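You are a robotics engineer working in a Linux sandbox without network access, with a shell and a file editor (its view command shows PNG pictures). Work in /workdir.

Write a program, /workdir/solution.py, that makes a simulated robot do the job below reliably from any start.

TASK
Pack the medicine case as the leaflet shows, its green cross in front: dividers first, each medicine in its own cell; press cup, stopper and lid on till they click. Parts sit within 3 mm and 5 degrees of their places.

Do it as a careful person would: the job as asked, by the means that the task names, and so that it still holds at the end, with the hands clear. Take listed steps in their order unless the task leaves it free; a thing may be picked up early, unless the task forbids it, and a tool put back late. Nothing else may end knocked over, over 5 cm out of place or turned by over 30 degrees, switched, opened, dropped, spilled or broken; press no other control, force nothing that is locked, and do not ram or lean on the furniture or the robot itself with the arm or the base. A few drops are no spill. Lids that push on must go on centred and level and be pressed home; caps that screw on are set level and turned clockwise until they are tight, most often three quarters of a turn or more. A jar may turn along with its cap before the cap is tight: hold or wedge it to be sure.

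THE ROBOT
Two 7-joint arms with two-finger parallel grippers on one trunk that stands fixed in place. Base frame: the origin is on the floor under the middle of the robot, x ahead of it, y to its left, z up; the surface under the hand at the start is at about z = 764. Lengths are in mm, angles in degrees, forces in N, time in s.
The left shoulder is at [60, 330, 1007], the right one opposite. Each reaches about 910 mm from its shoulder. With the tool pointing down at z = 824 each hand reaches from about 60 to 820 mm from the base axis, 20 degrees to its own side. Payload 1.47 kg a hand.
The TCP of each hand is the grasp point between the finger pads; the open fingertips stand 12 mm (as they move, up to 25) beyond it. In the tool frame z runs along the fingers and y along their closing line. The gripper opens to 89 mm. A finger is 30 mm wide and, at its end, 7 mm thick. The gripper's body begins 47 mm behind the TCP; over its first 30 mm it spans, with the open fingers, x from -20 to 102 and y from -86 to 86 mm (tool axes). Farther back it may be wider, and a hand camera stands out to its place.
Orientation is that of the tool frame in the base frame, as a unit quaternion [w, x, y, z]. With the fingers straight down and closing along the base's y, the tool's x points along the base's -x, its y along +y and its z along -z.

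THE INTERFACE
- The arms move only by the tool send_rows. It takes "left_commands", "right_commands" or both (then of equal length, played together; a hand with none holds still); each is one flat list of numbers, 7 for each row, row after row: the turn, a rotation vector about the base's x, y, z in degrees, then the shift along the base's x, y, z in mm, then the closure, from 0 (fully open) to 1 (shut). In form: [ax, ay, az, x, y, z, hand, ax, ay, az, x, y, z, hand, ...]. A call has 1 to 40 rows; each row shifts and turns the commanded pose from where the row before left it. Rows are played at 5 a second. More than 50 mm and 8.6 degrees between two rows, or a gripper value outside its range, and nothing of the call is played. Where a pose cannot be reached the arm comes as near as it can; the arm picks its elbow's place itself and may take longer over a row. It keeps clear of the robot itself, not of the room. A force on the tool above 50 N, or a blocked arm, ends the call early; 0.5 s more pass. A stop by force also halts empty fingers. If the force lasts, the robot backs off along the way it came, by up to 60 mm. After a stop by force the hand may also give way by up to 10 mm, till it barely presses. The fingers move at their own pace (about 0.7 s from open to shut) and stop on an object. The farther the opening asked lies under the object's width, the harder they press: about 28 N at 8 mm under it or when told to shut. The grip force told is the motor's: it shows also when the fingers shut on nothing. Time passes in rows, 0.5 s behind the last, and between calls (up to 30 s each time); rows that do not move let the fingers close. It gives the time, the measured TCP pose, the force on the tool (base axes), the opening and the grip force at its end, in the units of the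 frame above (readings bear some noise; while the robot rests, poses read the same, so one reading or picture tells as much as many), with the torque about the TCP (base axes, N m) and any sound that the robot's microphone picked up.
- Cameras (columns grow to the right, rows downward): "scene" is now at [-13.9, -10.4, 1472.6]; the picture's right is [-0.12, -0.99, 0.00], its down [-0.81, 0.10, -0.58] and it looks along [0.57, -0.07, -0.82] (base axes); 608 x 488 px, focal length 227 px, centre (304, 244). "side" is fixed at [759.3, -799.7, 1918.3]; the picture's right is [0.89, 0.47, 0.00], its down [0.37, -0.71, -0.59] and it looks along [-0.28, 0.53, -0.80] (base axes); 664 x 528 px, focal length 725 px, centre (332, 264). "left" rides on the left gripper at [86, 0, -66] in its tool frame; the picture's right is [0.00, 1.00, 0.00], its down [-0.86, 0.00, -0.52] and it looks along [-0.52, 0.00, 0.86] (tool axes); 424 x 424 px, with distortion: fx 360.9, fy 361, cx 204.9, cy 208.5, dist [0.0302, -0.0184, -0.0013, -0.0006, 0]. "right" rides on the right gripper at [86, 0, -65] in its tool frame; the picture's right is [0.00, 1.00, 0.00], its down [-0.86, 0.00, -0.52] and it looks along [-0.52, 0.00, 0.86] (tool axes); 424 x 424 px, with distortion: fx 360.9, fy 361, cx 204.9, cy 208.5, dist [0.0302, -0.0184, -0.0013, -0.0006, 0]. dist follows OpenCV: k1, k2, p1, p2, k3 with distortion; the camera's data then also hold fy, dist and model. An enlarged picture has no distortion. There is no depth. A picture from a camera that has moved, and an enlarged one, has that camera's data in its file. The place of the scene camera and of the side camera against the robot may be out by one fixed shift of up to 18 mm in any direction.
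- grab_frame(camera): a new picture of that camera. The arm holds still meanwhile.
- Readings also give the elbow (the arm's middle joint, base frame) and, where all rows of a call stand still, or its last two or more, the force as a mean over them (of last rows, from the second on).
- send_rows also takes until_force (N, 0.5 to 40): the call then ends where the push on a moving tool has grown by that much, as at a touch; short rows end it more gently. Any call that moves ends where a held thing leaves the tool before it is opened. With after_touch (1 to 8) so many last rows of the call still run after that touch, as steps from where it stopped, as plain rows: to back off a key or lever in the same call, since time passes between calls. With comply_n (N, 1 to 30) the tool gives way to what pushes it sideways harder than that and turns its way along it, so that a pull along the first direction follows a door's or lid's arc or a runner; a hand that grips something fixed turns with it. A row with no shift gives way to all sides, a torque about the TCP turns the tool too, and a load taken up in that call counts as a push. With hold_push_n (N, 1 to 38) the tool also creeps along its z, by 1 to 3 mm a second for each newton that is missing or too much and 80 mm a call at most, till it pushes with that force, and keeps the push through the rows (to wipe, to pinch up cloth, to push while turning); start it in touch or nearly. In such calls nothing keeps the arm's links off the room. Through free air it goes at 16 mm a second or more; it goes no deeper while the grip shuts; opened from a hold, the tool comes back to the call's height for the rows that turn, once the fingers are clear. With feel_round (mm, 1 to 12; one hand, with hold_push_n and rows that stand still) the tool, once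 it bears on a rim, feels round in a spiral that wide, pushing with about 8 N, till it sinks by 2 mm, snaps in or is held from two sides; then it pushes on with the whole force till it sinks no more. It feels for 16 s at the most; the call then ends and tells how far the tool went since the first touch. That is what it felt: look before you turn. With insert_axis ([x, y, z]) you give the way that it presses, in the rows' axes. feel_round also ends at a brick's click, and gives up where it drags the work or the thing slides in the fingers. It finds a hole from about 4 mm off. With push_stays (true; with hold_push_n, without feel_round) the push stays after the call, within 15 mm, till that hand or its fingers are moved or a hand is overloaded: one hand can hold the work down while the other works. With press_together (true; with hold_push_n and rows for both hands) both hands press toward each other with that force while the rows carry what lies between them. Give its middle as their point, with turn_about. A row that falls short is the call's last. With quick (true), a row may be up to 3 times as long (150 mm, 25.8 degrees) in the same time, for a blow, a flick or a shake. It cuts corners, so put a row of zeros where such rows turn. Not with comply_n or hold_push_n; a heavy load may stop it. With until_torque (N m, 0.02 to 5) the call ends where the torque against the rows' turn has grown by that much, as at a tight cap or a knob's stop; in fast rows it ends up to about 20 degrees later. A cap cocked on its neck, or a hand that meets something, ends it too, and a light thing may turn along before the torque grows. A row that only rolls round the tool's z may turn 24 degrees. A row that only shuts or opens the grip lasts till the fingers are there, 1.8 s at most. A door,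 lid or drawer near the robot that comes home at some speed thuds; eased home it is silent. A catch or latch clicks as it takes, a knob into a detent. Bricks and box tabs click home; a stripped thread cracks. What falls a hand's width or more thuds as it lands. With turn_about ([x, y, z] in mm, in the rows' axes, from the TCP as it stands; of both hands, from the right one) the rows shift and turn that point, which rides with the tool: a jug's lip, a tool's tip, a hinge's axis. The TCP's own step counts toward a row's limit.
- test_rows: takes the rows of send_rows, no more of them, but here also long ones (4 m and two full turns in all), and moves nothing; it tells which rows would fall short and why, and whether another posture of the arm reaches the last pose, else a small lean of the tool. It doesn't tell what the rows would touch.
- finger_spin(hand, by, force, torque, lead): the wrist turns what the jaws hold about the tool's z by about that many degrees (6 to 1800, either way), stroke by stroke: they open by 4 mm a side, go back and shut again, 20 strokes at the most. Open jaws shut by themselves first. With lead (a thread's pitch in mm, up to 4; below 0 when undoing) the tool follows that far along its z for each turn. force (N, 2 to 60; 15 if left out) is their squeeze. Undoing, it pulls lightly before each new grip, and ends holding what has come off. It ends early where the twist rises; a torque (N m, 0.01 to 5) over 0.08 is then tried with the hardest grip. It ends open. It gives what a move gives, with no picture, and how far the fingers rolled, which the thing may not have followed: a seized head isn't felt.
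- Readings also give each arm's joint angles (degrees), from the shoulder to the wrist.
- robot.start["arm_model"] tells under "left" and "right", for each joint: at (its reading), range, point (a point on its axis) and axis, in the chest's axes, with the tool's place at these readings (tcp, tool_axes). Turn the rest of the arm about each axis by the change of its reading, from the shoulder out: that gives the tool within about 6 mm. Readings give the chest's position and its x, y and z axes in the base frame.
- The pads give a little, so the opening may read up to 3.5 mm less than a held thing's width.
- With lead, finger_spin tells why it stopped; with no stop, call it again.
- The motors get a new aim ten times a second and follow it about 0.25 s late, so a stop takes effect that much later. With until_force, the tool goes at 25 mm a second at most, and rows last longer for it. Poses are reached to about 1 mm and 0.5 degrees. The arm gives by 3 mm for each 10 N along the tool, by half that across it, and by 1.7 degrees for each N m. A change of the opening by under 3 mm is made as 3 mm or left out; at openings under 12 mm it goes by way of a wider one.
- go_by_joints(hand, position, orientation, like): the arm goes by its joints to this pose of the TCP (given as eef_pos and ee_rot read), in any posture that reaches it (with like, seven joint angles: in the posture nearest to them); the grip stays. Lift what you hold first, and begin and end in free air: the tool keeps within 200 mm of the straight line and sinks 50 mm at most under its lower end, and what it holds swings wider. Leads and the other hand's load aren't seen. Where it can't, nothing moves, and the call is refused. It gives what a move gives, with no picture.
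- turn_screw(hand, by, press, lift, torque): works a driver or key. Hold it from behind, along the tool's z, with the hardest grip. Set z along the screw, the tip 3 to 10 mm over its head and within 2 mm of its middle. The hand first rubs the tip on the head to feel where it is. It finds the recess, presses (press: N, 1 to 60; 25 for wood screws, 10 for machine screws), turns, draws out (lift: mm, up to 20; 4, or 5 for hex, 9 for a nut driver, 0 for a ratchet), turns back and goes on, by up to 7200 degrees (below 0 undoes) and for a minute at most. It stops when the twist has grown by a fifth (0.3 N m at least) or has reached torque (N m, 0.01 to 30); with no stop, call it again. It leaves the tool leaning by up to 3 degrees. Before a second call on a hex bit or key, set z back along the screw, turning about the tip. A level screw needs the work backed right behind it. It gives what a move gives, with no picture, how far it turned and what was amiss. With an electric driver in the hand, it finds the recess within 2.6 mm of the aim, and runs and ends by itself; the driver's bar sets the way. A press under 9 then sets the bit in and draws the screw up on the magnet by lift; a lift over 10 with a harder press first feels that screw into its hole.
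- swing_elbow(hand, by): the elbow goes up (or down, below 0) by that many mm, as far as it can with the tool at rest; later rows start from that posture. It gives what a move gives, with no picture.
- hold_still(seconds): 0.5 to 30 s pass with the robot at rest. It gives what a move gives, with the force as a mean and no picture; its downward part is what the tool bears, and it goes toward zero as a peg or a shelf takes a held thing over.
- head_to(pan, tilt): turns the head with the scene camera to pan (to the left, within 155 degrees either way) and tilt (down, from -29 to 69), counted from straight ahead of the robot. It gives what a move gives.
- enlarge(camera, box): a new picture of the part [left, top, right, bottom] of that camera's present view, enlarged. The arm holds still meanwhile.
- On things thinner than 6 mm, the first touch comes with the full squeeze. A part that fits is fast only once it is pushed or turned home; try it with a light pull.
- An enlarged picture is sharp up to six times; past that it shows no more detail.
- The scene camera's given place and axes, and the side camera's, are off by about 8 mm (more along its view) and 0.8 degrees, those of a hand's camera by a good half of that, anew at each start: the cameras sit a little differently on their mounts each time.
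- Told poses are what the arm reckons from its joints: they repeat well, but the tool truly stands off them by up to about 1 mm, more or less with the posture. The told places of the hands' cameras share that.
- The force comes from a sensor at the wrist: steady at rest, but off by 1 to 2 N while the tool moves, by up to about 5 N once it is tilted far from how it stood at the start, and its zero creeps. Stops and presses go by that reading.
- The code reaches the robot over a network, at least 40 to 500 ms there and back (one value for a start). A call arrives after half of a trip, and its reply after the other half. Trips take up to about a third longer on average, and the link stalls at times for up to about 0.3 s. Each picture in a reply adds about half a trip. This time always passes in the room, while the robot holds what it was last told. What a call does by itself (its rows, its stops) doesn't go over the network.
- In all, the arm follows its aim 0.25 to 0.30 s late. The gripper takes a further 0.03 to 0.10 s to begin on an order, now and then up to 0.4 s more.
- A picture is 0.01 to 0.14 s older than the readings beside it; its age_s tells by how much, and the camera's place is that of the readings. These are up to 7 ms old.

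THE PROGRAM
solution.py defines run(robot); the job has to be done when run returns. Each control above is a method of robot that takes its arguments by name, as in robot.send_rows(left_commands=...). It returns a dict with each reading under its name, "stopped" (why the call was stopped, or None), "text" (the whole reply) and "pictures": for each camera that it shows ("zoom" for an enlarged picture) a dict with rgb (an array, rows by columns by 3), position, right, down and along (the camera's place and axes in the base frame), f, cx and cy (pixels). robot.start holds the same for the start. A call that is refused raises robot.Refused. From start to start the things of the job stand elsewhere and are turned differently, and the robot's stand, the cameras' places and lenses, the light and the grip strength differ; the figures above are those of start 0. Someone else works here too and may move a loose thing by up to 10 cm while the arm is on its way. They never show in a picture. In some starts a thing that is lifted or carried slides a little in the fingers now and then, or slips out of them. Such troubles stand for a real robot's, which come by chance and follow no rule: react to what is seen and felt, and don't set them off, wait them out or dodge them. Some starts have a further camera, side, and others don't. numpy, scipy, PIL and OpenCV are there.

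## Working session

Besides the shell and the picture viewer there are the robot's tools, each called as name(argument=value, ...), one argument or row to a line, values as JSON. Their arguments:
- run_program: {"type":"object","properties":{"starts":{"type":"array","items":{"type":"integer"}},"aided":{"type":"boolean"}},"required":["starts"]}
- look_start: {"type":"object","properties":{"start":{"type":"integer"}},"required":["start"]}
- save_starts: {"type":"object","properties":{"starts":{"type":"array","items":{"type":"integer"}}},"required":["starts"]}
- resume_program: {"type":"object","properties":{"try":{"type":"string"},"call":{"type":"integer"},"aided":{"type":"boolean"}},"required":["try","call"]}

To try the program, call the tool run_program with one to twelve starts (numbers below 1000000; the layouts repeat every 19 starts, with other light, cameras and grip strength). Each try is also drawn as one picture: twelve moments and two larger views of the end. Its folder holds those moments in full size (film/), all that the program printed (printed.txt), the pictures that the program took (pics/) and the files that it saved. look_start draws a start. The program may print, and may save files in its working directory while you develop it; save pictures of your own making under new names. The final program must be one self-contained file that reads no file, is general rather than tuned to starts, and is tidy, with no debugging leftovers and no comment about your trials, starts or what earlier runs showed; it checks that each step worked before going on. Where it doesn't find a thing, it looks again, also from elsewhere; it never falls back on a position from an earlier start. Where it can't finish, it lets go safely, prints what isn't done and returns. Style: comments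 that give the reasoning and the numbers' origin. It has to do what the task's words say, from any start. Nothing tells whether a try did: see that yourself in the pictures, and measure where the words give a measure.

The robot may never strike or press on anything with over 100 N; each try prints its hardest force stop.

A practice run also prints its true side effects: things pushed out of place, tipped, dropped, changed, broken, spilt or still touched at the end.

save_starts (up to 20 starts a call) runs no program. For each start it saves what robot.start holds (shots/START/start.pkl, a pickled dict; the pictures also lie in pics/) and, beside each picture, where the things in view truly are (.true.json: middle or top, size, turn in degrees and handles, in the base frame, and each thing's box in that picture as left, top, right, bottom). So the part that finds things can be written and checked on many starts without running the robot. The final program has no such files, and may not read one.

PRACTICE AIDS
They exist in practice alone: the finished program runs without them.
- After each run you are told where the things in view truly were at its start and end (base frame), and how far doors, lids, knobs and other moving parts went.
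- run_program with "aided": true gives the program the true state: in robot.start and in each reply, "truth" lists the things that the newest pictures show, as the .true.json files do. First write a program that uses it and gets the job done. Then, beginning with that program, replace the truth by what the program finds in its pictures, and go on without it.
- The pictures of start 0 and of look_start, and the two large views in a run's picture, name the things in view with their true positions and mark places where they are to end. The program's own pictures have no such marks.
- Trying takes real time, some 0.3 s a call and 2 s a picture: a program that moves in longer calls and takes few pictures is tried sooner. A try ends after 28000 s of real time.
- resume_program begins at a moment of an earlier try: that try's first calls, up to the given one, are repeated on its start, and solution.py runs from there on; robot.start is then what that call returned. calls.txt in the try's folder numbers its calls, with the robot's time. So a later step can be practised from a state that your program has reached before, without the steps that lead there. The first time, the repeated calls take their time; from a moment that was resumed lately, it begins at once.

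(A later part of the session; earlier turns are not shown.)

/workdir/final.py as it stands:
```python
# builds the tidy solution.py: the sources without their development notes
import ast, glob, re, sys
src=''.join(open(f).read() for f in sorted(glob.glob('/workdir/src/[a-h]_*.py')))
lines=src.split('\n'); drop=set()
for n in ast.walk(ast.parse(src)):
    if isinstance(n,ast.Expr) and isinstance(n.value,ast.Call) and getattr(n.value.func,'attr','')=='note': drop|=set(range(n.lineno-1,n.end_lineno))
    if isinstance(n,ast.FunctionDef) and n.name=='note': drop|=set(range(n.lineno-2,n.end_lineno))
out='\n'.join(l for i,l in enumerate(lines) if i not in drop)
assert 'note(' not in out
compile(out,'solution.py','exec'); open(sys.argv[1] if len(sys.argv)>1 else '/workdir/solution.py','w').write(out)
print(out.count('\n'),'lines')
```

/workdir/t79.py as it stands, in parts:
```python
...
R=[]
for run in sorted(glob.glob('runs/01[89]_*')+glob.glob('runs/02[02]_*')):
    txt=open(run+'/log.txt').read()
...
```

run_program(
  starts=[81,86,107,89,116,120,123,125,127,128,129,133],
  aided=true,
)

```text
start 81: the program ran to its end; ended at 364 s after 185 calls; force stops 0; side effects: none; picture: runs/023_start81/film.png
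truly, at the start (base frame, mm): long divider middle [535.0, 200.0, 789.0], turned -90.0 degrees; short divider middle [370.0, 120.0, 789.0], turned -90.0 degrees; short divider middle [415.0, 120.0, 789.0], turned -90.0 degrees; short divider middle [460.0, 120.0, 789.0], turned -90.0 degrees; cough syrup bottle middle [448.0, -507.0, 809.0], turned 171.0 degrees; gauze roll middle [333.0, -382.0, 803.0], turned 43.0 degrees; tablet tube middle [485.0, -395.0, 801.0], turned -90.0 degrees; plaster carton middle [308.0, -213.0, 802.0], turned -117.0 degrees; eye drop bottle middle [357.0, -443.0, 805.0], turned -69.0 degrees; saline carton middle [424.0, -254.0, 804.0], turned -176.0 degrees; lotion bottle middle [348.0, -575.0, 784.0], turned 3.0 degrees; balm jar middle [334.0, -276.0, 802.0], turned -113.0 degrees; dosing cup middle [552.0, -348.0, 782.0], turned 1.0 degrees; tube stopper middle [657.0, -383.0, 780.0], turned -80.0 degrees; case lid middle [585.0, -90.0, 814.0], turned -90.0 degrees; medicine board middle [485.0, -90.0, 774.0], turned -90.0 degrees
truly, at the end (base frame, mm): long divider middle [429.0, -90.0, 793.0], turned 90.0 degrees; short divider middle [429.0, -39.0, 793.0], turned 180.0 degrees; short divider middle [429.0, -90.0, 793.0], turned 180.0 degrees; short divider middle [429.0, -141.0, 793.0], turned 180.0 degrees; cough syrup bottle middle [448.0, -507.0, 809.0], turned 171.0 degrees; gauze roll middle [333.0, -382.0, 803.0], turned 43.0 degrees; tablet tube middle [485.0, -395.0, 801.0], turned -90.0 degrees; plaster carton middle [307.0, -213.0, 802.0], turned -117.0 degrees; eye drop bottle middle [357.0, -443.0, 805.0], turned -69.0 degrees; saline carton middle [424.0, -254.0, 804.0], turned -176.0 degrees; lotion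 bottle middle [348.0, -575.0, 784.0], turned 3.0 degrees; balm jar middle [334.0, -276.0, 802.0], turned -113.0 degrees; dosing cup middle [552.0, -348.0, 782.0], turned 1.0 degrees; tube stopper middle [656.0, -383.0, 780.0], turned -80.0 degrees; case lid middle [584.0, -90.0, 814.0], turned -90.0 degrees
Traceback (most recent call last):
  File "solution.py", line 2423, in _new_pack
    try: _pack(self)
         ~~~~~^^^^^^
  File "solution.py", line 2347, in pack
    self.advance(part)
    ~~~~~~~~~~~~^^^^^^
  File "solution.py", line 2432, in _new_advance
    if all(p.packed for p in self.parts if p.kind == 'divider'): raise RuntimeError('test over')
                                                                 ^^^^^^^^^^^^^^^^^^^^^^^^^^^^^^^
RuntimeError: test over

Stopped: test over
Not done: plasters, tablet tube, gauze, syrup, stopper, cup, balm, lotion, saline, eye drops, lid
wall 1164 s, cpu 122 s, 185 calls, 59 pictures

start 86: the program ran to its end; ended at 490 s after 257 calls; force stops 0; side effects: none; picture: runs/023_start86/film.png
truly, at the start (base frame, mm): long divider middle [535.0, 200.0, 789.0], turned -90.0 degrees; short divider middle [370.0, 120.0, 789.0], turned -90.0 degrees; short divider middle [415.0, 120.0, 789.0], turned -90.0 degrees; short divider middle [460.0, 120.0, 789.0], turned -90.0 degrees; cough syrup bottle middle [352.0, -273.0, 809.0], turned -52.0 degrees; gauze roll middle [337.0, -207.0, 803.0], turned -16.0 degrees; tablet tube middle [338.0, -439.0, 801.0], turned 69.0 degrees; plaster carton middle [499.0, -317.0, 804.0], turned -21.0 degrees; eye drop bottle middle [403.0, -564.0, 781.0], turned -2.0 degrees; saline carton middle [453.0, -239.0, 804.0], turned 122.0 degrees; lotion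 bottle middle [621.0, -493.0, 810.0], turned 27.0 degrees; balm jar middle [372.0, -346.0, 802.0], turned -38.0 degrees; dosing cup middle [685.0, -370.0, 774.0], turned -117.0 degrees; tube stopper middle [535.0, -240.0, 782.0], turned -46.0 degrees; case lid middle [585.0, -90.0, 814.0], turned -90.0 degrees; medicine case middle [430.0, -90.0, 792.0], turned -90.0 degrees
truly, at the end (base frame, mm): long divider middle [430.0, -89.0, 793.0], turned 90.0 degrees; short divider middle [430.0, -38.0, 793.0], turned 180.0 degrees; short divider middle [430.0, -89.0, 793.0], turned -180.0 degrees; short divider middle [430.0, -140.0, 793.0], turned 180.0 degrees; cough syrup bottle middle [352.0, -273.0, 809.0], turned -52.0 degrees; gauze roll middle [337.0, -207.0, 803.0], turned -16.0 degrees; tablet tube middle [338.0, -439.0, 801.0], turned 69.0 degrees; plaster carton middle [499.0, -317.0, 804.0], turned -21.0 degrees; eye drop bottle middle [403.0, -564.0, 781.0], turned -2.0 degrees; saline carton middle [453.0, -239.0, 804.0], turned 122.0 degrees; lotion bottle middle [621.0, -493.0, 810.0], turned 27.0 degrees; balm jar middle [372.0, -346.0, 802.0], turned -38.0 degrees; dosing cup middle [685.0, -370.0, 774.0], turned -117.0 degrees; tube stopper middle [535.0, -240.0, 782.0], turned -46.0 degrees; case lid middle [585.0, -90.0, 814.0], turned -90.0 degrees
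short divider 2: the left arm stopped: stopped (left hand): the held thing left the tool; the commanded pose is now the measured one
short divider 2: the left arm stopped: stopped (left hand): the held thing left the tool; the commanded pose is now the measured one
Traceback (most recent call last):
  File "solution.py", line 2423, in _new_pack
    try: _pack(self)
         ~~~~~^^^^^^
  File "solution.py", line 2347, in pack
    self.advance(part)
    ~~~~~~~~~~~~^^^^^^
  File "solution.py", line 2432, in _new_advance
    if all(p.packed for p in self.parts if p.kind == 'divider'): raise RuntimeError('test over')
                                                                 ^^^^^^^^^^^^^^^^^^^^^^^^^^^^^^^
RuntimeError: test over

Stopped: test over
Not done: plasters, tablet tube, gauze, syrup, stopper, cup, balm, lotion, saline, eye drops, lid
wall 1376 s, cpu 158 s, 257 calls, 78 pictures

start 107: the program ran to its end; ended at 315 s after 187 calls; force stops 0; side effects: none; picture: runs/023_start107/film.png
truly, at the start (base frame, mm): long divider middle [685.0, 200.0, 789.0], turned -90.0 degrees; short divider middle [520.0, 120.0, 789.0], turned -90.0 degrees; short divider middle [565.0, 120.0, 789.0], turned -90.0 degrees; short divider middle [610.0, 120.0, 789.0], turned -90.0 degrees; cough syrup bottle middle [477.0, -460.0, 809.0], turned 12.0 degrees; gauze roll middle [493.0, -381.0, 803.0], turned -1.0 degrees; tablet tube middle [635.0, -395.0, 801.0], turned -90.0 degrees; plaster carton middle [483.0, -184.0, 804.0], turned -179.0 degrees; eye drop bottle middle [621.0, -467.0, 805.0], turned 40.0 degrees; saline carton middle [652.0, -331.0, 804.0], turned -180.0 degrees; lotion bottle middle [597.0, -265.0, 810.0],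 turned 175.0 degrees; balm jar middle [487.0, -276.0, 802.0], turned 175.0 degrees; dosing cup middle [786.0, -212.0, 782.0], turned 151.0 degrees; tube stopper middle [689.0, -261.0, 782.0], turned -115.0 degrees; case lid middle [738.0, -65.0, 814.0], turned -96.0 degrees; medicine case middle [580.0, -90.0, 792.0], turned -90.0 degrees
truly, at the end (base frame, mm): long divider middle [581.0, -90.0, 793.0], turned -90.0 degrees; short divider middle [581.0, -39.0, 793.0], turned -180.0 degrees; short divider middle [581.0, -90.0, 793.0], turned -180.0 degrees; short divider middle [581.0, -141.0, 793.0], turned -180.0 degrees; cough syrup bottle middle [477.0, -460.0, 809.0], turned 12.0 degrees; gauze roll middle [493.0, -381.0, 803.0], turned -1.0 degrees; tablet tube middle [635.0, -395.0, 801.0], turned -90.0 degrees; plaster carton middle [483.0, -184.0, 804.0], turned -179.0 degrees; eye drop bottle middle [621.0, -467.0, 805.0], turned 40.0 degrees; saline carton middle [652.0, -331.0, 804.0], turned -180.0 degrees; lotion bottle middle [597.0, -265.0, 810.0], turned 175.0 degrees; balm jar middle [487.0, -276.0, 802.0], turned 175.0 degrees; dosing cup middle [786.0, -212.0, 782.0], turned 151.0 degrees; tube stopper middle [689.0, -261.0, 782.0], turned -115.0 degrees; case lid middle [738.0, -65.0, 814.0], turned -96.0 degrees
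truly, parts that move: right tool box catch turns from 0 (shut) to 100 (open) degrees: 0 at the start, 0 to 0 on the way, 0 at the end
Traceback (most recent call last):
  File "solution.py", line 2423, in _new_pack
    try: _pack(self)
         ~~~~~^^^^^^
  File "solution.py", line 2347, in pack
    self.advance(part)
    ~~~~~~~~~~~~^^^^^^
  File "solution.py", line 2432, in _new_advance
    if all(p.packed for p in self.parts if p.kind == 'divider'): raise RuntimeError('test over')
                                                                 ^^^^^^^^^^^^^^^^^^^^^^^^^^^^^^^
RuntimeError: test over

Stopped: test over
Not done: plasters, tablet tube, gauze, syrup, stopper, cup, balm, lotion, saline, eye drops, lid
wall 959 s, cpu 105 s, 187 calls, 59 pictures

start 89: the program ran to its end; ended at 463 s after 242 calls; force stops 0; side effects: none; picture: runs/023_start89/film.png
truly, at the start (base frame, mm): long divider middle [585.0, 250.0, 789.0], turned -90.0 degrees; short divider middle [420.0, 170.0, 789.0], turned -90.0 degrees; short divider middle [465.0, 170.0, 789.0], turned -90.0 degrees; short divider middle [510.0, 170.0, 789.0], turned -90.0 degrees; cough syrup bottle middle [462.0, -335.0, 809.0], turned 54.0 degrees; gauze roll middle [382.0, -306.0, 803.0], turned -14.0 degrees; tablet tube middle [529.0, -197.0, 801.0], turned 135.0 degrees; plaster carton middle [390.0, -364.0, 804.0], turned -119.0 degrees; eye drop bottle middle [385.0, -177.0, 805.0], turned -65.0 degrees; saline carton middle [461.0, -248.0, 804.0], turned 2.0 degrees; lotion bottle middle [480.0, -421.0, 810.0], turned 112.0 degrees; balm jar middle [448.0, -188.0, 802.0], turned -107.0 degrees; dosing cup middle [594.0, -213.0, 782.0], turned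 -97.0 degrees; tube stopper middle [767.0, -368.0, 774.0], turned 41.0 degrees; case lid middle [635.0, -40.0, 814.0], turned -90.0 degrees; medicine case middle [480.0, -40.0, 792.0], turned -90.0 degrees
truly, at the end (base frame, mm): long divider middle [480.0, -39.0, 793.0], turned -90.0 degrees; short divider middle [480.0, -39.0, 793.0], turned 179.0 degrees; short divider middle [480.0, 11.0, 793.0], turned -1.0 degrees; short divider middle [480.0, -90.0, 793.0], turned 179.0 degrees; cough syrup bottle middle [462.0, -335.0, 809.0], turned 54.0 degrees; gauze roll middle [382.0, -306.0, 803.0], turned -14.0 degrees; tablet tube middle [529.0, -197.0, 801.0], turned 135.0 degrees; plaster carton middle [390.0, -364.0, 804.0], turned -119.0 degrees; eye drop bottle middle [385.0, -177.0, 805.0], turned -65.0 degrees; saline carton middle [461.0, -248.0, 804.0], turned 2.0 degrees; lotion bottle middle [480.0, -421.0, 810.0], turned 112.0 degrees; balm jar middle [448.0, -188.0, 802.0], turned -107.0 degrees; dosing cup middle [594.0, -213.0, 782.0], turned -97.0 degrees; tube stopper middle [767.0, -368.0, 774.0], turned 41.0 degrees; case lid middle [635.0, -40.0, 814.0], turned -90.0 degrees
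truly, parts that move: right tool box catch turns from 0 (shut) to 100 (open) degrees: 0 at the start, 0 to 0 on the way, 0 at the end
short divider 3: the left arm stopped: stopped in row 4 (left hand): the held thing left the tool; the commanded pose is now the measured one
short divider 3: the left arm stopped: stopped in row 4 (left hand): the held thing left the tool; the commanded pose is now the measured one
Traceback (most recent call last):
  File "solution.py", line 2423, in _new_pack
    try: _pack(self)
         ~~~~~^^^^^^
  File "solution.py", line 2347, in pack
    self.advance(part)
    ~~~~~~~~~~~~^^^^^^
  File "solution.py", line 2432, in _new_advance
    if all(p.packed for p in self.parts if p.kind == 'divider'): raise RuntimeError('test over')
                                                                 ^^^^^^^^^^^^^^^^^^^^^^^^^^^^^^^
RuntimeError: test over

Stopped: test over
Not done: plasters, tablet tube, gauze, syrup, stopper, cup, balm, lotion, saline, eye drops, lid
wall 1272 s, cpu 144 s, 242 calls, 75 pictures

start 116: the program ran to its end; ended at 436 s after 227 calls; force stops 0; side effects: none; picture: runs/023_start116/film.png
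truly, at the start (base frame, mm): long divider middle [685.0, 200.0, 789.0], turned -90.0 degrees; short divider middle [520.0, 120.0, 789.0], turned -90.0 degrees; short divider middle [565.0, 120.0, 789.0], turned -90.0 degrees; short divider middle [610.0, 120.0, 789.0], turned -90.0 degrees; cough syrup bottle middle [646.0, -509.0, 809.0], turned -142.0 degrees; gauze roll middle [582.0, -305.0, 803.0], turned 138.0 degrees; tablet tube middle [481.0, -407.0, 801.0], turned -137.0 degrees; plaster carton middle [664.0, -333.0, 804.0], turned 134.0 degrees; eye drop bottle middle [475.0, -225.0, 805.0], turned 71.0 degrees; saline carton middle [613.0, -395.0, 804.0], turned -109.0 degrees; lotion bottle middle [645.0, -259.0, 810.0], turned 7.0 degrees; balm jar middle [513.0, -319.0, 802.0], turned -135.0 degrees; dosing cup middle [786.0, -337.0, 782.0], turned -23.0 degrees; tube stopper middle [795.0, -260.0, 782.0], turned -25.0 degrees; case lid middle [735.0, -90.0, 814.0], turned -90.0 degrees; medicine case middle [580.0, -90.0, 792.0], turned -90.0 degrees
truly, at the end (base frame, mm): long divider middle [582.0, -89.0, 793.0], turned -90.0 degrees; short divider middle [582.0, -89.0, 793.0], turned -180.0 degrees; short divider middle [582.0, -39.0, 793.0], turned -180.0 degrees; short divider middle [582.0, -140.0, 793.0], turned -180.0 degrees; cough syrup bottle middle [646.0, -509.0, 809.0], turned -142.0 degrees; gauze roll middle [582.0, -305.0, 803.0], turned 138.0 degrees; tablet tube middle [481.0, -407.0, 801.0], turned -137.0 degrees; plaster carton middle [664.0, -333.0, 804.0], turned 134.0 degrees; eye drop bottle middle [475.0, -225.0, 805.0], turned 71.0 degrees; saline carton middle [613.0, -395.0, 804.0], turned -109.0 degrees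; lotion bottle middle [645.0, -259.0, 810.0], turned 7.0 degrees; balm jar middle [513.0, -319.0, 802.0], turned -135.0 degrees; dosing cup middle [786.0, -337.0, 782.0], turned -23.0 degrees; tube stopper middle [795.0, -260.0, 782.0], turned -25.0 degrees; case lid middle [736.0, -90.0, 814.0], turned -90.0 degrees
short divider 3: the left arm stopped: stopped in row 4 (left hand): the held thing left the tool; the commanded pose is now the measured one
Traceback (most recent call last):
  File "solution.py", line 2423, in _new_pack
    try: _pack(self)
         ~~~~~^^^^^^
  File "solution.py", line 2347, in pack
    self.advance(part)
    ~~~~~~~~~~~~^^^^^^
  File "solution.py", line 2432, in _new_advance
    if all(p.packed for p in self.parts if p.kind == 'divider'): raise RuntimeError('test over')
                                                                 ^^^^^^^^^^^^^^^^^^^^^^^^^^^^^^^
RuntimeError: test over

Stopped: test over
Not done: plasters, tablet tube, gauze, syrup, stopper, cup, balm, lotion, saline, eye drops, lid
wall 1273 s, cpu 149 s, 227 calls, 69 pictures

start 120: the program ran to its end; ended at 345 s after 205 calls; force stops 0; side effects: none; picture: runs/023_start120/film.png
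truly, at the start (base frame, mm): long divider middle [685.0, 350.0, 789.0], turned -90.0 degrees; short divider middle [520.0, 270.0, 789.0], turned -90.0 degrees; short divider middle [565.0, 270.0, 789.0], turned -90.0 degrees; short divider middle [610.0, 270.0, 789.0], turned -90.0 degrees; cough syrup bottle middle [574.0, -159.0, 809.0], turned 105.0 degrees; gauze roll middle [488.0, -289.0, 803.0], turned -172.0 degrees; tablet tube middle [605.0, -251.0, 801.0], turned 80.0 degrees; plaster carton middle [668.0, -115.0, 804.0], turned -113.0 degrees; eye drop bottle middle [481.0, -204.0, 805.0], turned 59.0 degrees; saline carton middle [458.0, -54.0, 802.0], turned 140.0 degrees; lotion bottle middle [549.0, -418.0, 784.0], turned -178.0 degrees; balm jar middle [649.0, -181.0, 802.0], turned 147.0 degrees; dosing cup middle [761.0, -204.0, 782.0], turned -8.0 degrees; tube stopper middle [772.0, -100.0, 782.0], turned -165.0 degrees; case lid middle [735.0, 60.0, 814.0], turned -90.0 degrees; yellow t-shirt middle [562.0, -750.0, 786.0], its own corners (two of the hem, then the upper outer ends) [[511.0, -773.0, 767.0], [566.0, -744.0, 766.0], [594.0, -812.0, 765.0], [518.0, -635.0, 765.0]], the middle of its top edge [607.0, -715.0, 766.0], 22% lying open
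truly, at the end (base frame, mm): long divider middle [581.0, 60.0, 793.0], turned -90.0 degrees; short divider middle [581.0, 60.0, 793.0], turned -180.0 degrees; short divider middle [581.0, 111.0, 793.0], turned 180.0 degrees; short divider middle [581.0, 10.0, 793.0], turned -180.0 degrees; cough syrup bottle middle [574.0, -159.0, 809.0], turned 105.0 degrees; gauze roll middle [488.0, -289.0, 803.0], turned -172.0 degrees; tablet tube middle [605.0, -251.0, 801.0], turned 80.0 degrees; plaster carton middle [668.0, -115.0, 804.0], turned -113.0 degrees; eye drop bottle middle [481.0, -204.0, 805.0], turned 59.0 degrees; saline carton middle [458.0, -54.0, 802.0], turned 140.0 degrees; lotion bottle middle [549.0, -418.0, 784.0], turned -178.0 degrees; balm jar middle [649.0, -181.0, 802.0], turned 147.0 degrees; dosing cup middle [761.0, -204.0, 782.0], turned -8.0 degrees; tube stopper middle [772.0, -100.0, 782.0], turned -165.0 degrees; case lid middle [735.0, 60.0, 814.0], turned -90.0 degrees
truly, parts that move: right tool box catch turns from 0 (shut) to 100 (open) degrees: 0 at the start, 0 to 0 on the way, 0 at the end
Traceback (most recent call last):
  File "solution.py", line 2423, in _new_pack
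    try: _pack(self)
         ~~~~~^^^^^^
  File "solution.py", line 2347, in pack
    self.advance(part)
    ~~~~~~~~~~~~^^^^^^
  File "solution.py", line 2432, in _new_advance
    if all(p.packed for p in self.parts if p.kind == 'divider'): raise RuntimeError('test over')
                                                                 ^^^^^^^^^^^^^^^^^^^^^^^^^^^^^^^
RuntimeError: test over

Stopped: test over
Not done: plasters, tablet tube, gauze, syrup, stopper, cup, balm, lotion, saline, eye drops, lid
wall 1130 s, cpu 130 s, 205 calls, 59 pictures

start 123: the program ran to its end; ended at 347 s after 186 calls; force stops 0; side effects: none; picture: runs/023_start123/film.png
truly, at the start (base frame, mm): long divider middle [585.0, 250.0, 789.0], turned -90.0 degrees; short divider middle [420.0, 170.0, 789.0], turned -90.0 degrees; short divider middle [465.0, 170.0, 789.0], turned -90.0 degrees; short divider middle [510.0, 170.0, 789.0], turned -90.0 degrees; cough syrup bottle middle [397.0, -527.0, 784.0], turned -2.0 degrees; gauze roll middle [516.0, -190.0, 803.0], turned -135.0 degrees; tablet tube middle [447.0, -236.0, 801.0], turned 114.0 degrees; plaster carton middle [471.0, -312.0, 804.0], turned -13.0 degrees; eye drop bottle middle [465.0, -425.0, 805.0], turned -114.0 degrees; saline carton middle [382.0, -154.0, 804.0], turned -161.0 degrees; lotion bottle middle [374.0, -351.0, 810.0], turned -112.0 degrees; balm jar middle [382.0, -240.0, 802.0], turned 111.0 degrees; dosing cup middle [609.0, -372.0, 782.0], turned -72.0 degrees; tube stopper middle [745.0, -327.0, 774.0], turned -46.0 degrees; case lid middle [635.0, -40.0, 814.0], turned -90.0 degrees; medicine case middle [480.0, -40.0, 792.0], turned -90.0 degrees
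truly, at the end (base frame, mm): long divider middle [481.0, -39.0, 793.0], turned -90.0 degrees; short divider middle [481.0, -39.0, 793.0], turned -180.0 degrees; short divider middle [481.0, 12.0, 793.0], turned -180.0 degrees; short divider middle [480.0, -90.0, 793.0], turned -180.0 degrees; cough syrup bottle middle [397.0, -527.0, 784.0], turned -2.0 degrees; gauze roll middle [516.0, -190.0, 803.0], turned -135.0 degrees; tablet tube middle [447.0, -236.0, 801.0], turned 114.0 degrees; plaster carton middle [471.0, -312.0, 804.0], turned -13.0 degrees; eye drop bottle middle [465.0, -425.0, 805.0], turned -114.0 degrees; saline carton middle [382.0, -154.0, 804.0], turned -161.0 degrees; lotion bottle middle [374.0, -351.0, 810.0], turned -112.0 degrees; balm jar middle [382.0, -240.0, 802.0], turned 111.0 degrees; dosing cup middle [609.0, -372.0, 782.0], turned -72.0 degrees; tube stopper middle [745.0, -327.0, 774.0], turned -46.0 degrees; case lid middle [635.0, -40.0, 814.0], turned -90.0 degrees
truly, parts that move: right tool box catch turns from 0 (shut) to 100 (open) degrees: 0 at the start, 0 to 0 on the way, 0 at the end
Traceback (most recent call last):
  File "solution.py", line 2423, in _new_pack
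    try: _pack(self)
         ~~~~~^^^^^^
  File "solution.py", line 2347, in pack
    self.advance(part)
    ~~~~~~~~~~~~^^^^^^
  File "solution.py", line 2432, in _new_advance
    if all(p.packed for p in self.parts if p.kind == 'divider'): raise RuntimeError('test over')
                                                                 ^^^^^^^^^^^^^^^^^^^^^^^^^^^^^^^
RuntimeError: test over

Stopped: test over
Not done: plasters, tablet tube, gauze, syrup, stopper, cup, balm, lotion, saline, eye drops, lid
wall 1078 s, cpu 110 s, 186 calls, 59 pictures

start 125: the program ran to its end; ended at 376 s after 180 calls; force stops 0; side effects: none; picture: runs/023_start125/film.png
truly, at the start (base frame, mm): long divider middle [535.0, 300.0, 789.0], turned -90.0 degrees; short divider middle [370.0, 220.0, 789.0], turned -90.0 degrees; short divider middle [415.0, 220.0, 789.0], turned -90.0 degrees; short divider middle [460.0, 220.0, 789.0], turned -90.0 degrees; cough syrup bottle middle [588.0, -399.0, 809.0], turned -179.0 degrees; gauze roll middle [331.0, -174.0, 803.0], turned -59.0 degrees; tablet tube middle [492.0, -328.0, 801.0], turned 94.0 degrees; plaster carton middle [331.0, -82.0, 804.0], turned 82.0 degrees; eye drop bottle middle [403.0, -395.0, 805.0], turned 179.0 degrees; saline carton middle [497.0, -227.0, 804.0], turned -77.0 degrees; lotion bottle middle [395.0, -138.0, 810.0], turned 9.0 degrees; balm jar middle [425.0, -236.0, 802.0], turned 34.0 degrees; dosing cup middle [578.0, -169.0, 782.0], turned 83.0 degrees; tube stopper middle [699.0, -238.0, 774.0], turned -45.0 degrees; case lid middle [585.0, 10.0, 814.0], turned -90.0 degrees; medicine case middle [430.0, 10.0, 792.0], turned -90.0 degrees
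truly, at the end (base frame, mm): long divider middle [431.0, 10.0, 793.0], turned -90.0 degrees; short divider middle [431.0, 60.0, 793.0], turned 180.0 degrees; short divider middle [431.0, 10.0, 793.0], turned 180.0 degrees; short divider middle [431.0, -41.0, 793.0], turned 180.0 degrees; cough syrup bottle middle [588.0, -399.0, 809.0], turned -179.0 degrees; gauze roll middle [331.0, -174.0, 803.0], turned -59.0 degrees; tablet tube middle [492.0, -328.0, 801.0], turned 94.0 degrees; plaster carton middle [331.0, -82.0, 804.0], turned 82.0 degrees; eye drop bottle middle [403.0, -395.0, 805.0], turned 179.0 degrees; saline carton middle [497.0, -227.0, 804.0], turned -77.0 degrees; lotion bottle middle [395.0, -138.0, 810.0], turned 8.0 degrees; balm jar middle [425.0, -236.0, 802.0], turned 34.0 degrees; dosing cup middle [578.0, -169.0, 782.0], turned 83.0 degrees; tube stopper middle [699.0, -238.0, 774.0], turned -45.0 degrees; case lid middle [585.0, 10.0, 814.0], turned -90.0 degrees
truly, parts that move: right tool box catch turns from 0 (shut) to 100 (open) degrees: 0 at the start, 0 to 0 on the way, 0 at the end
Traceback (most recent call last):
  File "solution.py", line 2423, in _new_pack
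    try: _pack(self)
         ~~~~~^^^^^^
  File "solution.py", line 2347, in pack
    self.advance(part)
    ~~~~~~~~~~~~^^^^^^
  File "solution.py", line 2432, in _new_advance
    if all(p.packed for p in self.parts if p.kind == 'divider'): raise RuntimeError('test over')
                                                                 ^^^^^^^^^^^^^^^^^^^^^^^^^^^^^^^
RuntimeError: test over

Stopped: test over
Not done: plasters, tablet tube, gauze, syrup, stopper, cup, balm, lotion, saline, eye drops, lid
wall 1112 s, cpu 113 s, 180 calls, 59 pictures

start 127: the program ran to its end; ended at 345 s after 187 calls; force stops 0; side effects: none; picture: runs/023_start127/film.png
truly, at the start (base frame, mm): long divider middle [585.0, 250.0, 789.0], turned -90.0 degrees; short divider middle [420.0, 170.0, 789.0], turned -90.0 degrees; short divider middle [465.0, 170.0, 789.0], turned -90.0 degrees; short divider middle [510.0, 170.0, 789.0], turned -90.0 degrees; cough syrup bottle middle [462.0, -335.0, 809.0], turned 54.0 degrees; gauze roll middle [382.0, -306.0, 803.0], turned -14.0 degrees; tablet tube middle [529.0, -197.0, 801.0], turned 135.0 degrees; plaster carton middle [390.0, -364.0, 804.0], turned -119.0 degrees; eye drop bottle middle [385.0, -177.0, 805.0], turned -65.0 degrees; saline carton middle [461.0, -248.0, 804.0], turned 2.0 degrees; lotion bottle middle [480.0, -421.0, 810.0], turned 112.0 degrees; balm jar middle [448.0, -188.0, 802.0], turned -107.0 degrees; dosing cup middle [594.0, -213.0, 782.0], turned -97.0 degrees; tube stopper middle [767.0, -368.0, 774.0], turned 41.0 degrees; case lid middle [635.0, -40.0, 814.0], turned -90.0 degrees; medicine case middle [480.0, -40.0, 792.0], turned -90.0 degrees
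truly, at the end (base frame, mm): long divider middle [481.0, -41.0, 793.0], turned -90.0 degrees; short divider middle [481.0, -41.0, 793.0], turned 180.0 degrees; short divider middle [482.0, 10.0, 793.0], turned 180.0 degrees; short divider middle [481.0, -92.0, 793.0], turned 180.0 degrees; cough syrup bottle middle [462.0, -335.0, 809.0], turned 54.0 degrees; gauze roll middle [382.0, -306.0, 803.0], turned -14.0 degrees; tablet tube middle [529.0, -197.0, 801.0], turned 135.0 degrees; plaster carton middle [390.0, -364.0, 804.0], turned -119.0 degrees; eye drop bottle middle [385.0, -177.0, 805.0], turned -65.0 degrees; saline carton middle [461.0, -248.0, 804.0], turned 2.0 degrees; lotion bottle middle [480.0, -421.0, 810.0], turned 111.0 degrees; balm jar middle [448.0, -188.0, 802.0], turned -107.0 degrees; dosing cup middle [594.0, -213.0, 782.0], turned -97.0 degrees; tube stopper middle [767.0, -368.0, 774.0], turned 41.0 degrees; case lid middle [635.0, -40.0, 814.0], turned -90.0 degrees
truly, parts that move: right tool box catch turns from 0 (shut) to 100 (open) degrees: 0 at the start, 0 to 0 on the way, 0 at the end
Traceback (most recent call last):
  File "solution.py", line 2423, in _new_pack
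    try: _pack(self)
         ~~~~~^^^^^^
  File "solution.py", line 2347, in pack
    self.advance(part)
    ~~~~~~~~~~~~^^^^^^
  File "solution.py", line 2432, in _new_advance
    if all(p.packed for p in self.parts if p.kind == 'divider'): raise RuntimeError('test over')
                                                                 ^^^^^^^^^^^^^^^^^^^^^^^^^^^^^^^
RuntimeError: test over

Stopped: test over
Not done: plasters, tablet tube, gauze, syrup, stopper, cup, balm, lotion, saline, eye drops, lid
wall 1062 s, cpu 117 s, 187 calls, 59 pictures

start 128: the program ran to its end; ended at 365 s after 193 calls; force stops 0; side effects: none; picture: runs/023_start128/film.png
truly, at the start (base frame, mm): long divider middle [685.0, 250.0, 789.0], turned -90.0 degrees; short divider middle [520.0, 170.0, 789.0], turned -90.0 degrees; short divider middle [565.0, 170.0, 789.0], turned -90.0 degrees; short divider middle [610.0, 170.0, 789.0], turned -90.0 degrees; cough syrup bottle middle [476.0, -283.0, 809.0], turned 140.0 degrees; gauze roll middle [562.0, -179.0, 803.0], turned -110.0 degrees; tablet tube middle [591.0, -419.0, 801.0], turned 121.0 degrees; plaster carton middle [552.0, -238.0, 804.0], turned 80.0 degrees; eye drop bottle middle [424.0, -352.0, 781.0], turned 86.0 degrees; saline carton middle [453.0, -130.0, 801.0], turned -97.0 degrees; lotion bottle middle [472.0, -436.0, 810.0], turned -106.0 degrees; balm jar middle [549.0, -347.0, 802.0], turned 60.0 degrees; dosing cup middle [808.0, -290.0, 779.0], turned -132.0 degrees; tube stopper middle [765.0, -190.0, 782.0], turned 21.0 degrees; case lid middle [735.0, -40.0, 814.0], turned -90.0 degrees; medicine case middle [580.0, -40.0, 792.0], turned -90.0 degrees
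truly, at the end (base frame, mm): long divider middle [581.0, -40.0, 793.0], turned -90.0 degrees; short divider middle [581.0, 11.0, 793.0], turned 180.0 degrees; short divider middle [581.0, -40.0, 793.0], turned 180.0 degrees; short divider middle [581.0, -91.0, 793.0], turned 180.0 degrees; cough syrup bottle middle [476.0, -283.0, 809.0], turned 140.0 degrees; gauze roll middle [562.0, -179.0, 803.0], turned -110.0 degrees; tablet tube middle [591.0, -419.0, 801.0], turned 121.0 degrees; plaster carton middle [552.0, -238.0, 804.0], turned 80.0 degrees; eye drop bottle middle [424.0, -352.0, 781.0], turned 86.0 degrees; saline carton middle [453.0, -130.0, 801.0], turned -97.0 degrees; lotion bottle middle [472.0, -436.0, 810.0], turned -106.0 degrees; balm jar middle [549.0, -347.0, 802.0], turned 60.0 degrees; dosing cup middle [808.0, -290.0, 779.0], turned -132.0 degrees; tube stopper middle [765.0, -190.0, 782.0], turned 21.0 degrees; case lid middle [735.0, -40.0, 814.0], turned -90.0 degrees
truly, parts that move: right tool box catch turns from 0 (shut) to 100 (open) degrees: 0 at the start, 0 to 0 on the way, 0 at the end
Traceback (most recent call last):
  File "solution.py", line 2423, in _new_pack
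    try: _pack(self)
         ~~~~~^^^^^^
  File "solution.py", line 2347, in pack
    self.advance(part)
    ~~~~~~~~~~~~^^^^^^
  File "solution.py", line 2432, in _new_advance
    if all(p.packed for p in self.parts if p.kind == 'divider'): raise RuntimeError('test over')
                                                                 ^^^^^^^^^^^^^^^^^^^^^^^^^^^^^^^
RuntimeError: test over

Stopped: test over
Not done: plasters, tablet tube, gauze, syrup, stopper, cup, balm, lotion, saline, eye drops, lid
wall 1204 s, cpu 138 s, 193 calls, 59 pictures

start 129: the program ran to its end; ended at 338 s after 200 calls; force stops 0; side effects: none; picture: runs/023_start129/film.png
truly, at the start (base frame, mm): long divider middle [735.0, 350.0, 789.0], turned -90.0 degrees; short divider middle [570.0, 270.0, 789.0], turned -90.0 degrees; short divider middle [615.0, 270.0, 789.0], turned -90.0 degrees; short divider middle [660.0, 270.0, 789.0], turned -90.0 degrees; cough syrup bottle middle [528.0, -244.0, 809.0], turned -99.0 degrees; gauze roll middle [620.0, -159.0, 803.0], turned 104.0 degrees; tablet tube middle [706.0, -231.0, 801.0], turned -178.0 degrees; plaster carton middle [678.0, -125.0, 804.0], turned -21.0 degrees; eye drop bottle middle [527.0, -344.0, 805.0], turned -152.0 degrees; saline carton middle [678.0, -339.0, 804.0], turned 165.0 degrees; lotion bottle middle [610.0, -244.0, 810.0], turned -30.0 degrees; balm jar middle [529.0, -150.0, 802.0], turned -174.0 degrees; dosing cup middle [840.0, -112.0, 782.0], turned -12.0 degrees; tube stopper middle [798.0, -166.0, 782.0], turned 30.0 degrees; case lid middle [785.0, 60.0, 814.0], turned -90.0 degrees; medicine case middle [630.0, 60.0, 792.0], turned -90.0 degrees
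truly, at the end (base frame, mm): long divider middle [630.0, 58.0, 793.0], turned -90.0 degrees; short divider middle [630.0, 58.0, 793.0], turned -180.0 degrees; short divider middle [631.0, 109.0, 793.0], turned -180.0 degrees; short divider middle [630.0, 8.0, 793.0], turned -180.0 degrees; cough syrup bottle middle [528.0, -244.0, 809.0], turned -99.0 degrees; gauze roll middle [620.0, -159.0, 803.0], turned 104.0 degrees; tablet tube middle [706.0, -231.0, 801.0], turned -177.0 degrees; plaster carton middle [678.0, -125.0, 804.0], turned -21.0 degrees; eye drop bottle middle [527.0, -344.0, 805.0], turned -152.0 degrees; saline carton middle [678.0, -339.0, 804.0], turned 165.0 degrees; lotion bottle middle [610.0, -244.0, 810.0], turned -30.0 degrees; balm jar middle [529.0, -150.0, 802.0], turned -174.0 degrees; dosing cup middle [840.0, -112.0, 782.0], turned -12.0 degrees; tube stopper middle [798.0, -166.0, 782.0], turned 30.0 degrees; case lid middle [785.0, 60.0, 814.0], turned -90.0 degrees
truly, parts that move: right tool box catch turns from 0 (shut) to 100 (open) degrees: 0 at the start, 0 to 0 on the way, 0 at the end
Traceback (most recent call last):
  File "solution.py", line 2423, in _new_pack
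    try: _pack(self)
         ~~~~~^^^^^^
  File "solution.py", line 2347, in pack
    self.advance(part)
    ~~~~~~~~~~~~^^^^^^
  File "solution.py", line 2432, in _new_advance
    if all(p.packed for p in self.parts if p.kind == 'divider'): raise RuntimeError('test over')
                                                                 ^^^^^^^^^^^^^^^^^^^^^^^^^^^^^^^
RuntimeError: test over

Stopped: test over
Not done: plasters, tablet tube, gauze, syrup, stopper, cup, balm, lotion, saline, eye drops, lid
wall 1085 s, cpu 115 s, 200 calls, 59 pictures

start 133: the program ran to its end; ended at 319 s after 177 calls; force stops 0; side effects: none; picture: runs/023_start133/film.png
truly, at the start (base frame, mm): long divider middle [535.0, 300.0, 789.0], turned -90.0 degrees; short divider middle [370.0, 220.0, 789.0], turned -90.0 degrees; short divider middle [415.0, 220.0, 789.0], turned -90.0 degrees; short divider middle [460.0, 220.0, 789.0], turned -90.0 degrees; cough syrup bottle middle [435.0, -334.0, 809.0], turned 59.0 degrees; gauze roll middle [329.0, -218.0, 803.0], turned 16.0 degrees; tablet tube middle [271.0, -287.0, 782.0], turned -90.0 degrees; plaster carton middle [398.0, -154.0, 804.0], turned -71.0 degrees; eye drop bottle middle [339.0, -108.0, 805.0], turned -80.0 degrees; saline carton middle [503.0, -386.0, 804.0], turned -167.0 degrees; lotion bottle middle [363.0, -474.0, 784.0], turned 180.0 degrees; balm jar middle [429.0, -223.0, 802.0], turned -107.0 degrees; dosing cup middle [736.0, -257.0, 774.0], turned 136.0 degrees; tube stopper middle [552.0, -282.0, 782.0], turned 141.0 degrees; case lid middle [585.0, 10.0, 814.0], turned -90.0 degrees; medicine case middle [430.0, 10.0, 792.0], turned -90.0 degrees
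truly, at the end (base frame, mm): long divider middle [430.0, 10.0, 793.0], turned -90.0 degrees; short divider middle [430.0, 61.0, 793.0], turned 179.0 degrees; short divider middle [430.0, 10.0, 793.0], turned 179.0 degrees; short divider middle [430.0, -41.0, 793.0], turned 179.0 degrees; cough syrup bottle middle [435.0, -334.0, 809.0], turned 59.0 degrees; gauze roll middle [329.0, -218.0, 803.0], turned 16.0 degrees; tablet tube middle [271.0, -287.0, 782.0], turned -90.0 degrees; plaster carton middle [398.0, -154.0, 804.0], turned -71.0 degrees; eye drop bottle middle [339.0, -108.0, 805.0], turned -80.0 degrees; saline carton middle [503.0, -386.0, 804.0], turned -167.0 degrees; lotion bottle middle [363.0, -474.0, 784.0], turned 180.0 degrees; balm jar middle [429.0, -223.0, 802.0], turned -107.0 degrees; dosing cup middle [736.0, -257.0, 774.0], turned 136.0 degrees; tube stopper middle [552.0, -282.0, 782.0], turned 141.0 degrees; case lid middle [585.0, 10.0, 814.0], turned -90.0 degrees
truly, parts that move: right tool box catch turns from 0 (shut) to 100 (open) degrees: 0 at the start, 0 to 0 on the way, 0 at the end
Traceback (most recent call last):
  File "solution.py", line 2423, in _new_pack
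    try: _pack(self)
         ~~~~~^^^^^^
  File "solution.py", line 2347, in pack
    self.advance(part)
    ~~~~~~~~~~~~^^^^^^
  File "solution.py", line 2432, in _new_advance
    if all(p.packed for p in self.parts if p.kind == 'divider'): raise RuntimeError('test over')
                                                                 ^^^^^^^^^^^^^^^^^^^^^^^^^^^^^^^
RuntimeError: test over

Stopped: test over
Not done: plasters, tablet tube, gauze, syrup, stopper, cup, balm, lotion, saline, eye drops, lid
wall 1129 s, cpu 132 s, 177 calls, 59 pictures
```

```bash
cd /workdir; export OMP_NUM_THREADS=1; sed "s#glob.glob('runs/01\[89\]_\*')+glob.glob('runs/02\[02\]_\*')#glob.glob('runs/023_*')#" t79.py > t80.py; python3 t80.py 2>&1 | tail -40; grep -h "down .*divider" runs/023_*/log.txt | awk '{print $3,$4,$5,$6,$7,$8,$9,$10,$11}' | sort -k5 -n | tail -20
```

```text
52.5 True 36 mean [0.09 0.09 0.09] sd [0.66 0.66 0.66] max|end| pct [0.09 0.44 0.82 1.06 1.55]
99.5 True 12 mean [0.34 0.34 0.34] sd [0.53 0.53 0.53] max|end| pct [0.15 0.38 0.67 1.03 1.34]
down short divider 2 0.7 [0.5 0.5 0.9] [-0.
down short divider 3 0.7 [-0.7 0.3 0.3] [
down short divider 2 0.8 [0. 0.1 0.4] [
down short divider 3 0.8 [ 0. -0.2 1.
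down short divider 3 0.8 [-0.1 0.1 0.5] [
down short divider 3 0.8 [0. 0. 0.2] [
down short divider 1 1.0 [-0.2 0. 0.6] [
down short divider 3 1.1 [0.2 0.1 0.4] [
down short divider 1 1.2 [-0.2 0.1 0.4] [
down short divider 3 1.4 [-0.2 0.4 0.5] [-0.
down short divider 3 1.5 [0. 0. 0.5] [
down short divider 2 1.8 [ 0. -0.8 0.6]
down short divider 2 2.2 [ 0.4 -0.1 0.8]
down short divider 2 2.3 [ 0.7 -3.2 0.5]
down short divider 2 29.6 [ 0.1 -0.1 -0.1]
down short divider 3 29.6 [-0.4 0.3 -0.2] [
down short divider 2 30.4 [ 0.3 -0.1 -0.2]
down short divider 2 32.4 [ 0.3 -2.9 -1.
down short divider 2 33.4 [ 1. -1.7 1.
down short divider 2 35.7 [ 0.3 -0.1 0.8]
```

```bash
cd /workdir; cat src/f_find.py; cp -r src src_v7; python3 final.py; awk 'length>100' solution.py | head; python3 -m pyflakes solution.py 2>&1 | head; grep -n -i -E "start [0-9]|trial|earlier run|debug|truth|pickle|open\(" solution.py
```

```text
# ---------------------------------------------------------------------------- finding parts

class Patch:
    """The piece of a view round a point, coarsely sampled, as evidence for or against a part."""

    def __init__(self, view, part, near, reach, others):
        self.view, self.marker, self.near = view, part.marker, near
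        self.grain = max(part.marker.radius / 40, 1.25)         # mm a pixel
        self.margin = math.ceil(reach / self.grain)
        self.inner = math.ceil((1.2 * part.marker.radius + 5) / self.grain)
        self.step, self.origin = self.grain * view.pixels_per_mm(near), view.project(near)
        steps = np.arange(-self.inner - self.margin, self.inner + self.margin + 1) * self.step
        pixels = self.origin + np.dstack(np.meshgrid(steps, steps))
        depth = view.f / view.pixels_per_mm(near)
        coarse = pixels[::2, ::2]
        points = apply(view.pose, np.dstack([(coarse - view.centre) / view.f,
                                             np.ones(coarse.shape[:2])]).reshape(-1, 3) * depth)
        behind = hidden(view.eye, points, list(others) + view.grippers, -1)
        behind = behind.reshape(coarse.shape[:2]).repeat(2, 0).repeat(2, 1)
        in_sight = view.contains(pixels) & ~behind[:len(steps), :len(steps)]
        # Where another teal part shows, in front or behind, the colour tells nothing.
        alike = [thing for thing in others if thing[0].solids[0].colour == part.colour == "teal"]
        self.seen = in_sight * (1 - sample(np.float32(view.silhouette(alike)), pixels))
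        self.colour = sample(view.mask(part.colour), pixels) * self.seen
        label = part.label * sample(view.mask("white"), pixels) * self.seen
        self.own = np.maximum(self.colour, label)

    def contrast(self, R, shifts):
        """For the marker turned by R and shifted from `near`: colour inside less colour round it.

        Returned with the share of the marker that is in sight, as the weight of this view.
        """
        inside = np.zeros((2 * self.inner + 1,) * 2, np.uint8)
        paint(inside, lambda p: (self.view.project(p) - self.origin) / self.step + self.inner,
              self.marker, pose(self.near - R @ self.marker.middle, R))
        grown = cv2.dilate(inside, np.ones((3, 3), np.uint8), iterations=round(4 / self.grain))
        ring = grown - inside
        at = np.rint((self.view.project(self.near + shifts) - self.origin) / self.step).astype(int)
        u, v = np.clip(at + self.margin, 0, 2 * self.margin).T

        def mean(image, where):
            kernel = where / np.float32(max(where.sum(), 1))
            return cv2.matchTemplate(image, kernel, cv2.TM_CCORR)[v, u]

        # White counts as a label only beside enough of the part's own colour.
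        own = np.minimum(mean(self.own, inside), 2.5 * mean(self.colour, inside))
        seen = mean(self.seen, inside)
        return own - mean(self.colour, ring) * seen, seen


def contrast(patches, R, shifts):
    """The patches' mean contrast, drawn toward zero where little is in sight, and their weight."""
    colour, seen = np.array([patch.contrast(R, shifts) for patch in patches]).sum(0)
    return colour / (seen + 0.1 + 0.03 * len(patches)), seen


def rest_turns(part, closely):
    """The turns in which a part may be found: standing, lying, and from close by also leaning."""
    def about_z(rests, step, whole=360):
        return [turn(Z, yaw) @ R for R in rests for yaw in range(0, whole, step)]

    def leaning(*angles):
        return [turn(axis, angle) for axis in (X, Y, -X, -Y) for angle in angles] * closely

    level = [np.eye(3)]
    if part.kind == "lid":
        return about_z(level + leaning(11, 24) * part.fell, 6, 180)
    if part.kind == "divider":
        fallen = [turn(X, pitch) @ turn(Y, roll) for pitch in (-24, -11, 0, 11, 24)
                  for roll in (-66, -44, -22, 0, 22, 44, 66, 90)]
        return about_z(level + [turn(Y, 90)] + fallen * (closely and part.fell), 6, 180)
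    if part.kind == "carton":
        lying = [turn(X, 90), turn(Y, 90)]
        return about_z(level + lying + leaning(18, *[40, 65] * part.fell), 18, 180)
    tilts = [90] + [15, 30, 50, 70, 110] * closely + [135, 160] * (closely and part.fell)
    return level + [turn(X, 180)] * part.fell + about_z([turn(X, tilt) for tilt in tilts], 30)


Sighting = collections.namedtuple("Sighting", "pose edges colour seen")


def judge(part, T, views, others):
    """How well the pictures bear out this pose.

    `edges` is the mean edge strength, `colour` the contrast (both about 0.7 where the part truly
    is, under 0.4 elsewhere), and `seen` the share of the part in sight, summed over the views.
    """
    worth = [t.nearest_edges(0.4)[1] for t in (Traces(v, part.shape, T, others, 1) for v in views)
             if t.count > 5]
    middle = apply(T, part.marker.middle)
    patches = [Patch(view, part, middle, 1, others) for view in views
               if view.contains(view.project(middle), -99)]
    if not worth or not patches:
        return Sighting(T, 0.0, 0.0, 0.0)
    colour, seen = contrast(patches, T[:3, :3], np.zeros((1, 3)))
    return Sighting(T, float(np.concatenate(worth).mean()), float(colour[0]), float(seen[0]))


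def refit(part, T, views, freedom, others):
    return judge(part, fit(part.shape, T, views, freedom, others)[0], views, others)


def merit(sighting):
    """About 1.2 for a part that is there, and under 0.7 where there is none."""
    return sighting.edges + 0.7 * sighting.colour


def convincing(sighting):
    """A blurred picture shows rounded edges poorly; the colour then has to fit all the better."""
    return merit(sighting) > (0.73 if sighting.edges > 0.44 else 0.8) and sighting.edges > 0.28


def in_case(case, point):
    return (np.abs(apply(inverse(case), point)[:2]) < CASE.points.max(0)[:2] + 14).all()


def guesses(part, near, views, others, case, closely):
    """Poses near a point that match the colour's outline, best first, each with its contrast."""
    views = [view for view in views if view.contains(view.project(near), -15)]
    levels = [-BOARD_STEP, -BOARD_STEP / 2, 0]      # on the table, leaning on the board, or on it
    if part.fell or in_case(case, near):            # or on other things
        levels += [FLOOR, RACK, 20, 29, 38, 48, 58, 68]
    reach = 10 + 0.3 * part.marker.radius
    farthest = 1.3 * reach + 8 + 0.6 * np.ptp(levels)       # as a slanting view shows the shifts
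    patches = [Patch(view, part, near, farthest, others) for view in views]
    steps = np.arange(-reach, reach + 1, 2.5)
    grid = np.array(list(itertools.product(steps, steps, case[2, 3] + np.array(levels))))
    grid = grid[BOARD.distance(apply(inverse(case), grid + near * [1, 1, 0]) + 0.5 * Z) > 0]
    found = []
    for R in rest_turns(part, closely) if views else []:
        middle = R @ part.marker.middle
        shifts = grid + Z * (middle[2] - (part.shape.points @ R[2]).min() - near[2])
        # Low down is likelier than high up, and standing or lying flat likelier than leaning.
        scores = contrast(patches, R, shifts)[0] - 0.001 * (grid[:, 2] - case[2, 3])
        plain, k = np.abs(R[2]).max() > 0.999, scores.argmax()
        found.append((scores[k] + 0.08 * plain, pose(near + shifts[k] - middle, R)))
    return sorted(found, key=lambda item: -item[0])


def blobs(part, view, known, level):
    """Where things of the part's colour and about its size are, outside the known things."""
    mask = (view.mask(part.colour) > 0.5) & (view.silhouette(list(known) + view.grippers) == 0)
    mask = cv2.morphologyEx(mask.astype(np.uint8), cv2.MORPH_OPEN, np.ones((2, 2), np.uint8))
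    mask = cv2.morphologyEx(mask, cv2.MORPH_CLOSE, np.ones((3, 3), np.uint8))
    _, _, stats, centres = cv2.connectedComponentsWithStats(mask)
    points = view.on_level(centres[1:], level)
    small, medium, large = np.sort(np.ptp(part.marker.points, axis=0))
    return [p for p, area in zip(points, stats[1:, cv2.CC_STAT_AREA])
            if 0.3 * small * medium < area / view.pixels_per_mm(p) ** 2 < 2.5 * medium * large]


def tilt(T):
    return angle_between(T[:3, 2], Z)


def turn_between(part, A, B):
    """The angle between two poses of a part, leaving out what its symmetry hides."""
    if part.kind == "round":
        return angle_between(A[:3, 2], B[:3, 2])
    return min(np.linalg.norm(turn_vector(A[:3, :3] @ turn(Z, yaw) @ B[:3, :3].T))
               for yaw in (0, 180))


def gap_between(part, A, B):
    return np.linalg.norm(apply(A, part.shape.middle) - apply(B, part.shape.middle))


def best_fit(part, starts, views, others):
    """Fits the first few starts that differ, and returns the best Sighting.

    A part that seems to stand nearly straight is also fitted standing quite straight, and that
    likelier pose is preferred: on squat white parts a wrong tilt can fit almost as well.
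    """
    def fitted(T):
        lean = 2 if part.kind in ("divider", "lid") and tilt(T) < 5 else 9
        return refit(part, T, views, free(3, 3, lean, yaw if tilt(T) < 10 else 9), others)

    tried, yaw = [], {"round": 0, "carton": 9}.get(part.kind, 4)
    for T in starts:
        if len(tried) < 6 + 3 * part.fell and all(
                turn_between(part, T, t) > 12 or gap_between(part, T, t) > 5 for t in tried):
            tried.append(T)
    found = [fitted(T) for T in tried]
    best = max(found, key=merit)
    if tilt(best.pose) > 8:
        best = max(best, fitted(best.pose), key=merit)
    for T in [s.pose for s in found if tilt(s.pose) < 16]:
        T = moved(part.shape, T, np.r_[0, 0, 0, unit(np.cross(T[:3, 2], Z)) * tilt(T)])
        straight = refit(part, T, views, free(3, 3, 0, yaw / 2), others)
        if merit(straight) > merit(best) - 0.035 * (tilt(best.pose) > 0.01):
            best = straight
    return best


def right_way_up(part, T, views, others):
    """T, or T turned over. The outline hardly tells: it takes slots, a mouth or a printed sign.

    One look may mislead, so the evidence is added to that of the earlier looks.
    """
    def evidence(T):
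        traces = [Traces(view, part.shape, T, others, 1) for view in views]
        # Summed, not averaged: a pose that accounts for one more edge is the better one.
        total = sum((t.nearest_edges(0.4)[1] - 0.35).sum() for t in traces if t.count > 5) / 200
        if part.sign:
            sense, points = part.sign
            twins = apply(T, [points, points * [1, 1, -1] + 2 * part.shape.middle * Z])
            leads = []
            for view in views:
                pixels, screens = view.project(twins), [(part.shape, T), *others, *view.grippers]
                red, _, blue = np.log(sample(view.rgb + 9, pixels) / view.camera.white).T
                behind = hidden(view.eye, np.vstack(twins), screens, 0)
                in_sight = (view.contains(pixels) & ~behind.reshape(2, -1)).all(0)
                leads += list(np.clip(sense * (red - blue), 0, 0.5)[in_sight] @ [1, -1])
            total += 4 * sum(leads) / (len(leads) + 9)
        kept = T[:3, 2] @ part.pose[:3, 2] > 0.7
        return total + judge(part, T, views, others).colour + part.sure * kept

    over = moved(part.shape, T, np.r_[0, 0, 0, 180 * T[:3, 0]])
    poses = [T, fit(part.shape, over, views, free(1.5, 1.5, 1, 0), others)[0]]
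    scores = [evidence(T) for T in poses]
    part.sure = np.ptp(scores)
    return poses[np.argmax(scores)]


def impossible(part, sighting, others, case):
    """Whether the part would be in the table or in something else: then that is what was seen."""
    points = apply(sighting.pose, part.shape.surface)

    def inside(depth, colour=None):
        """The share of the part's surface that lies so deep in other solids (of this colour)."""
        deep = [solid.distance(apply(inverse(at), points)) < -depth for shape, at in others
                for solid in shape.solids if colour in (None, solid.colour)]
        return np.any(deep, axis=0).mean() if deep else 0.0

    sunk = BEDROCK.distance(apply(inverse(case), points)).min() < 0
    return ((sunk and sighting.seen > 1.3)      # a single view tells little of the depth
            or inside(4) > 0.15 or inside(-2.5, part.colour) > 0.6)
2355 lines
python3.13: No module named pyflakes
1835:        def is_open(shift):
```

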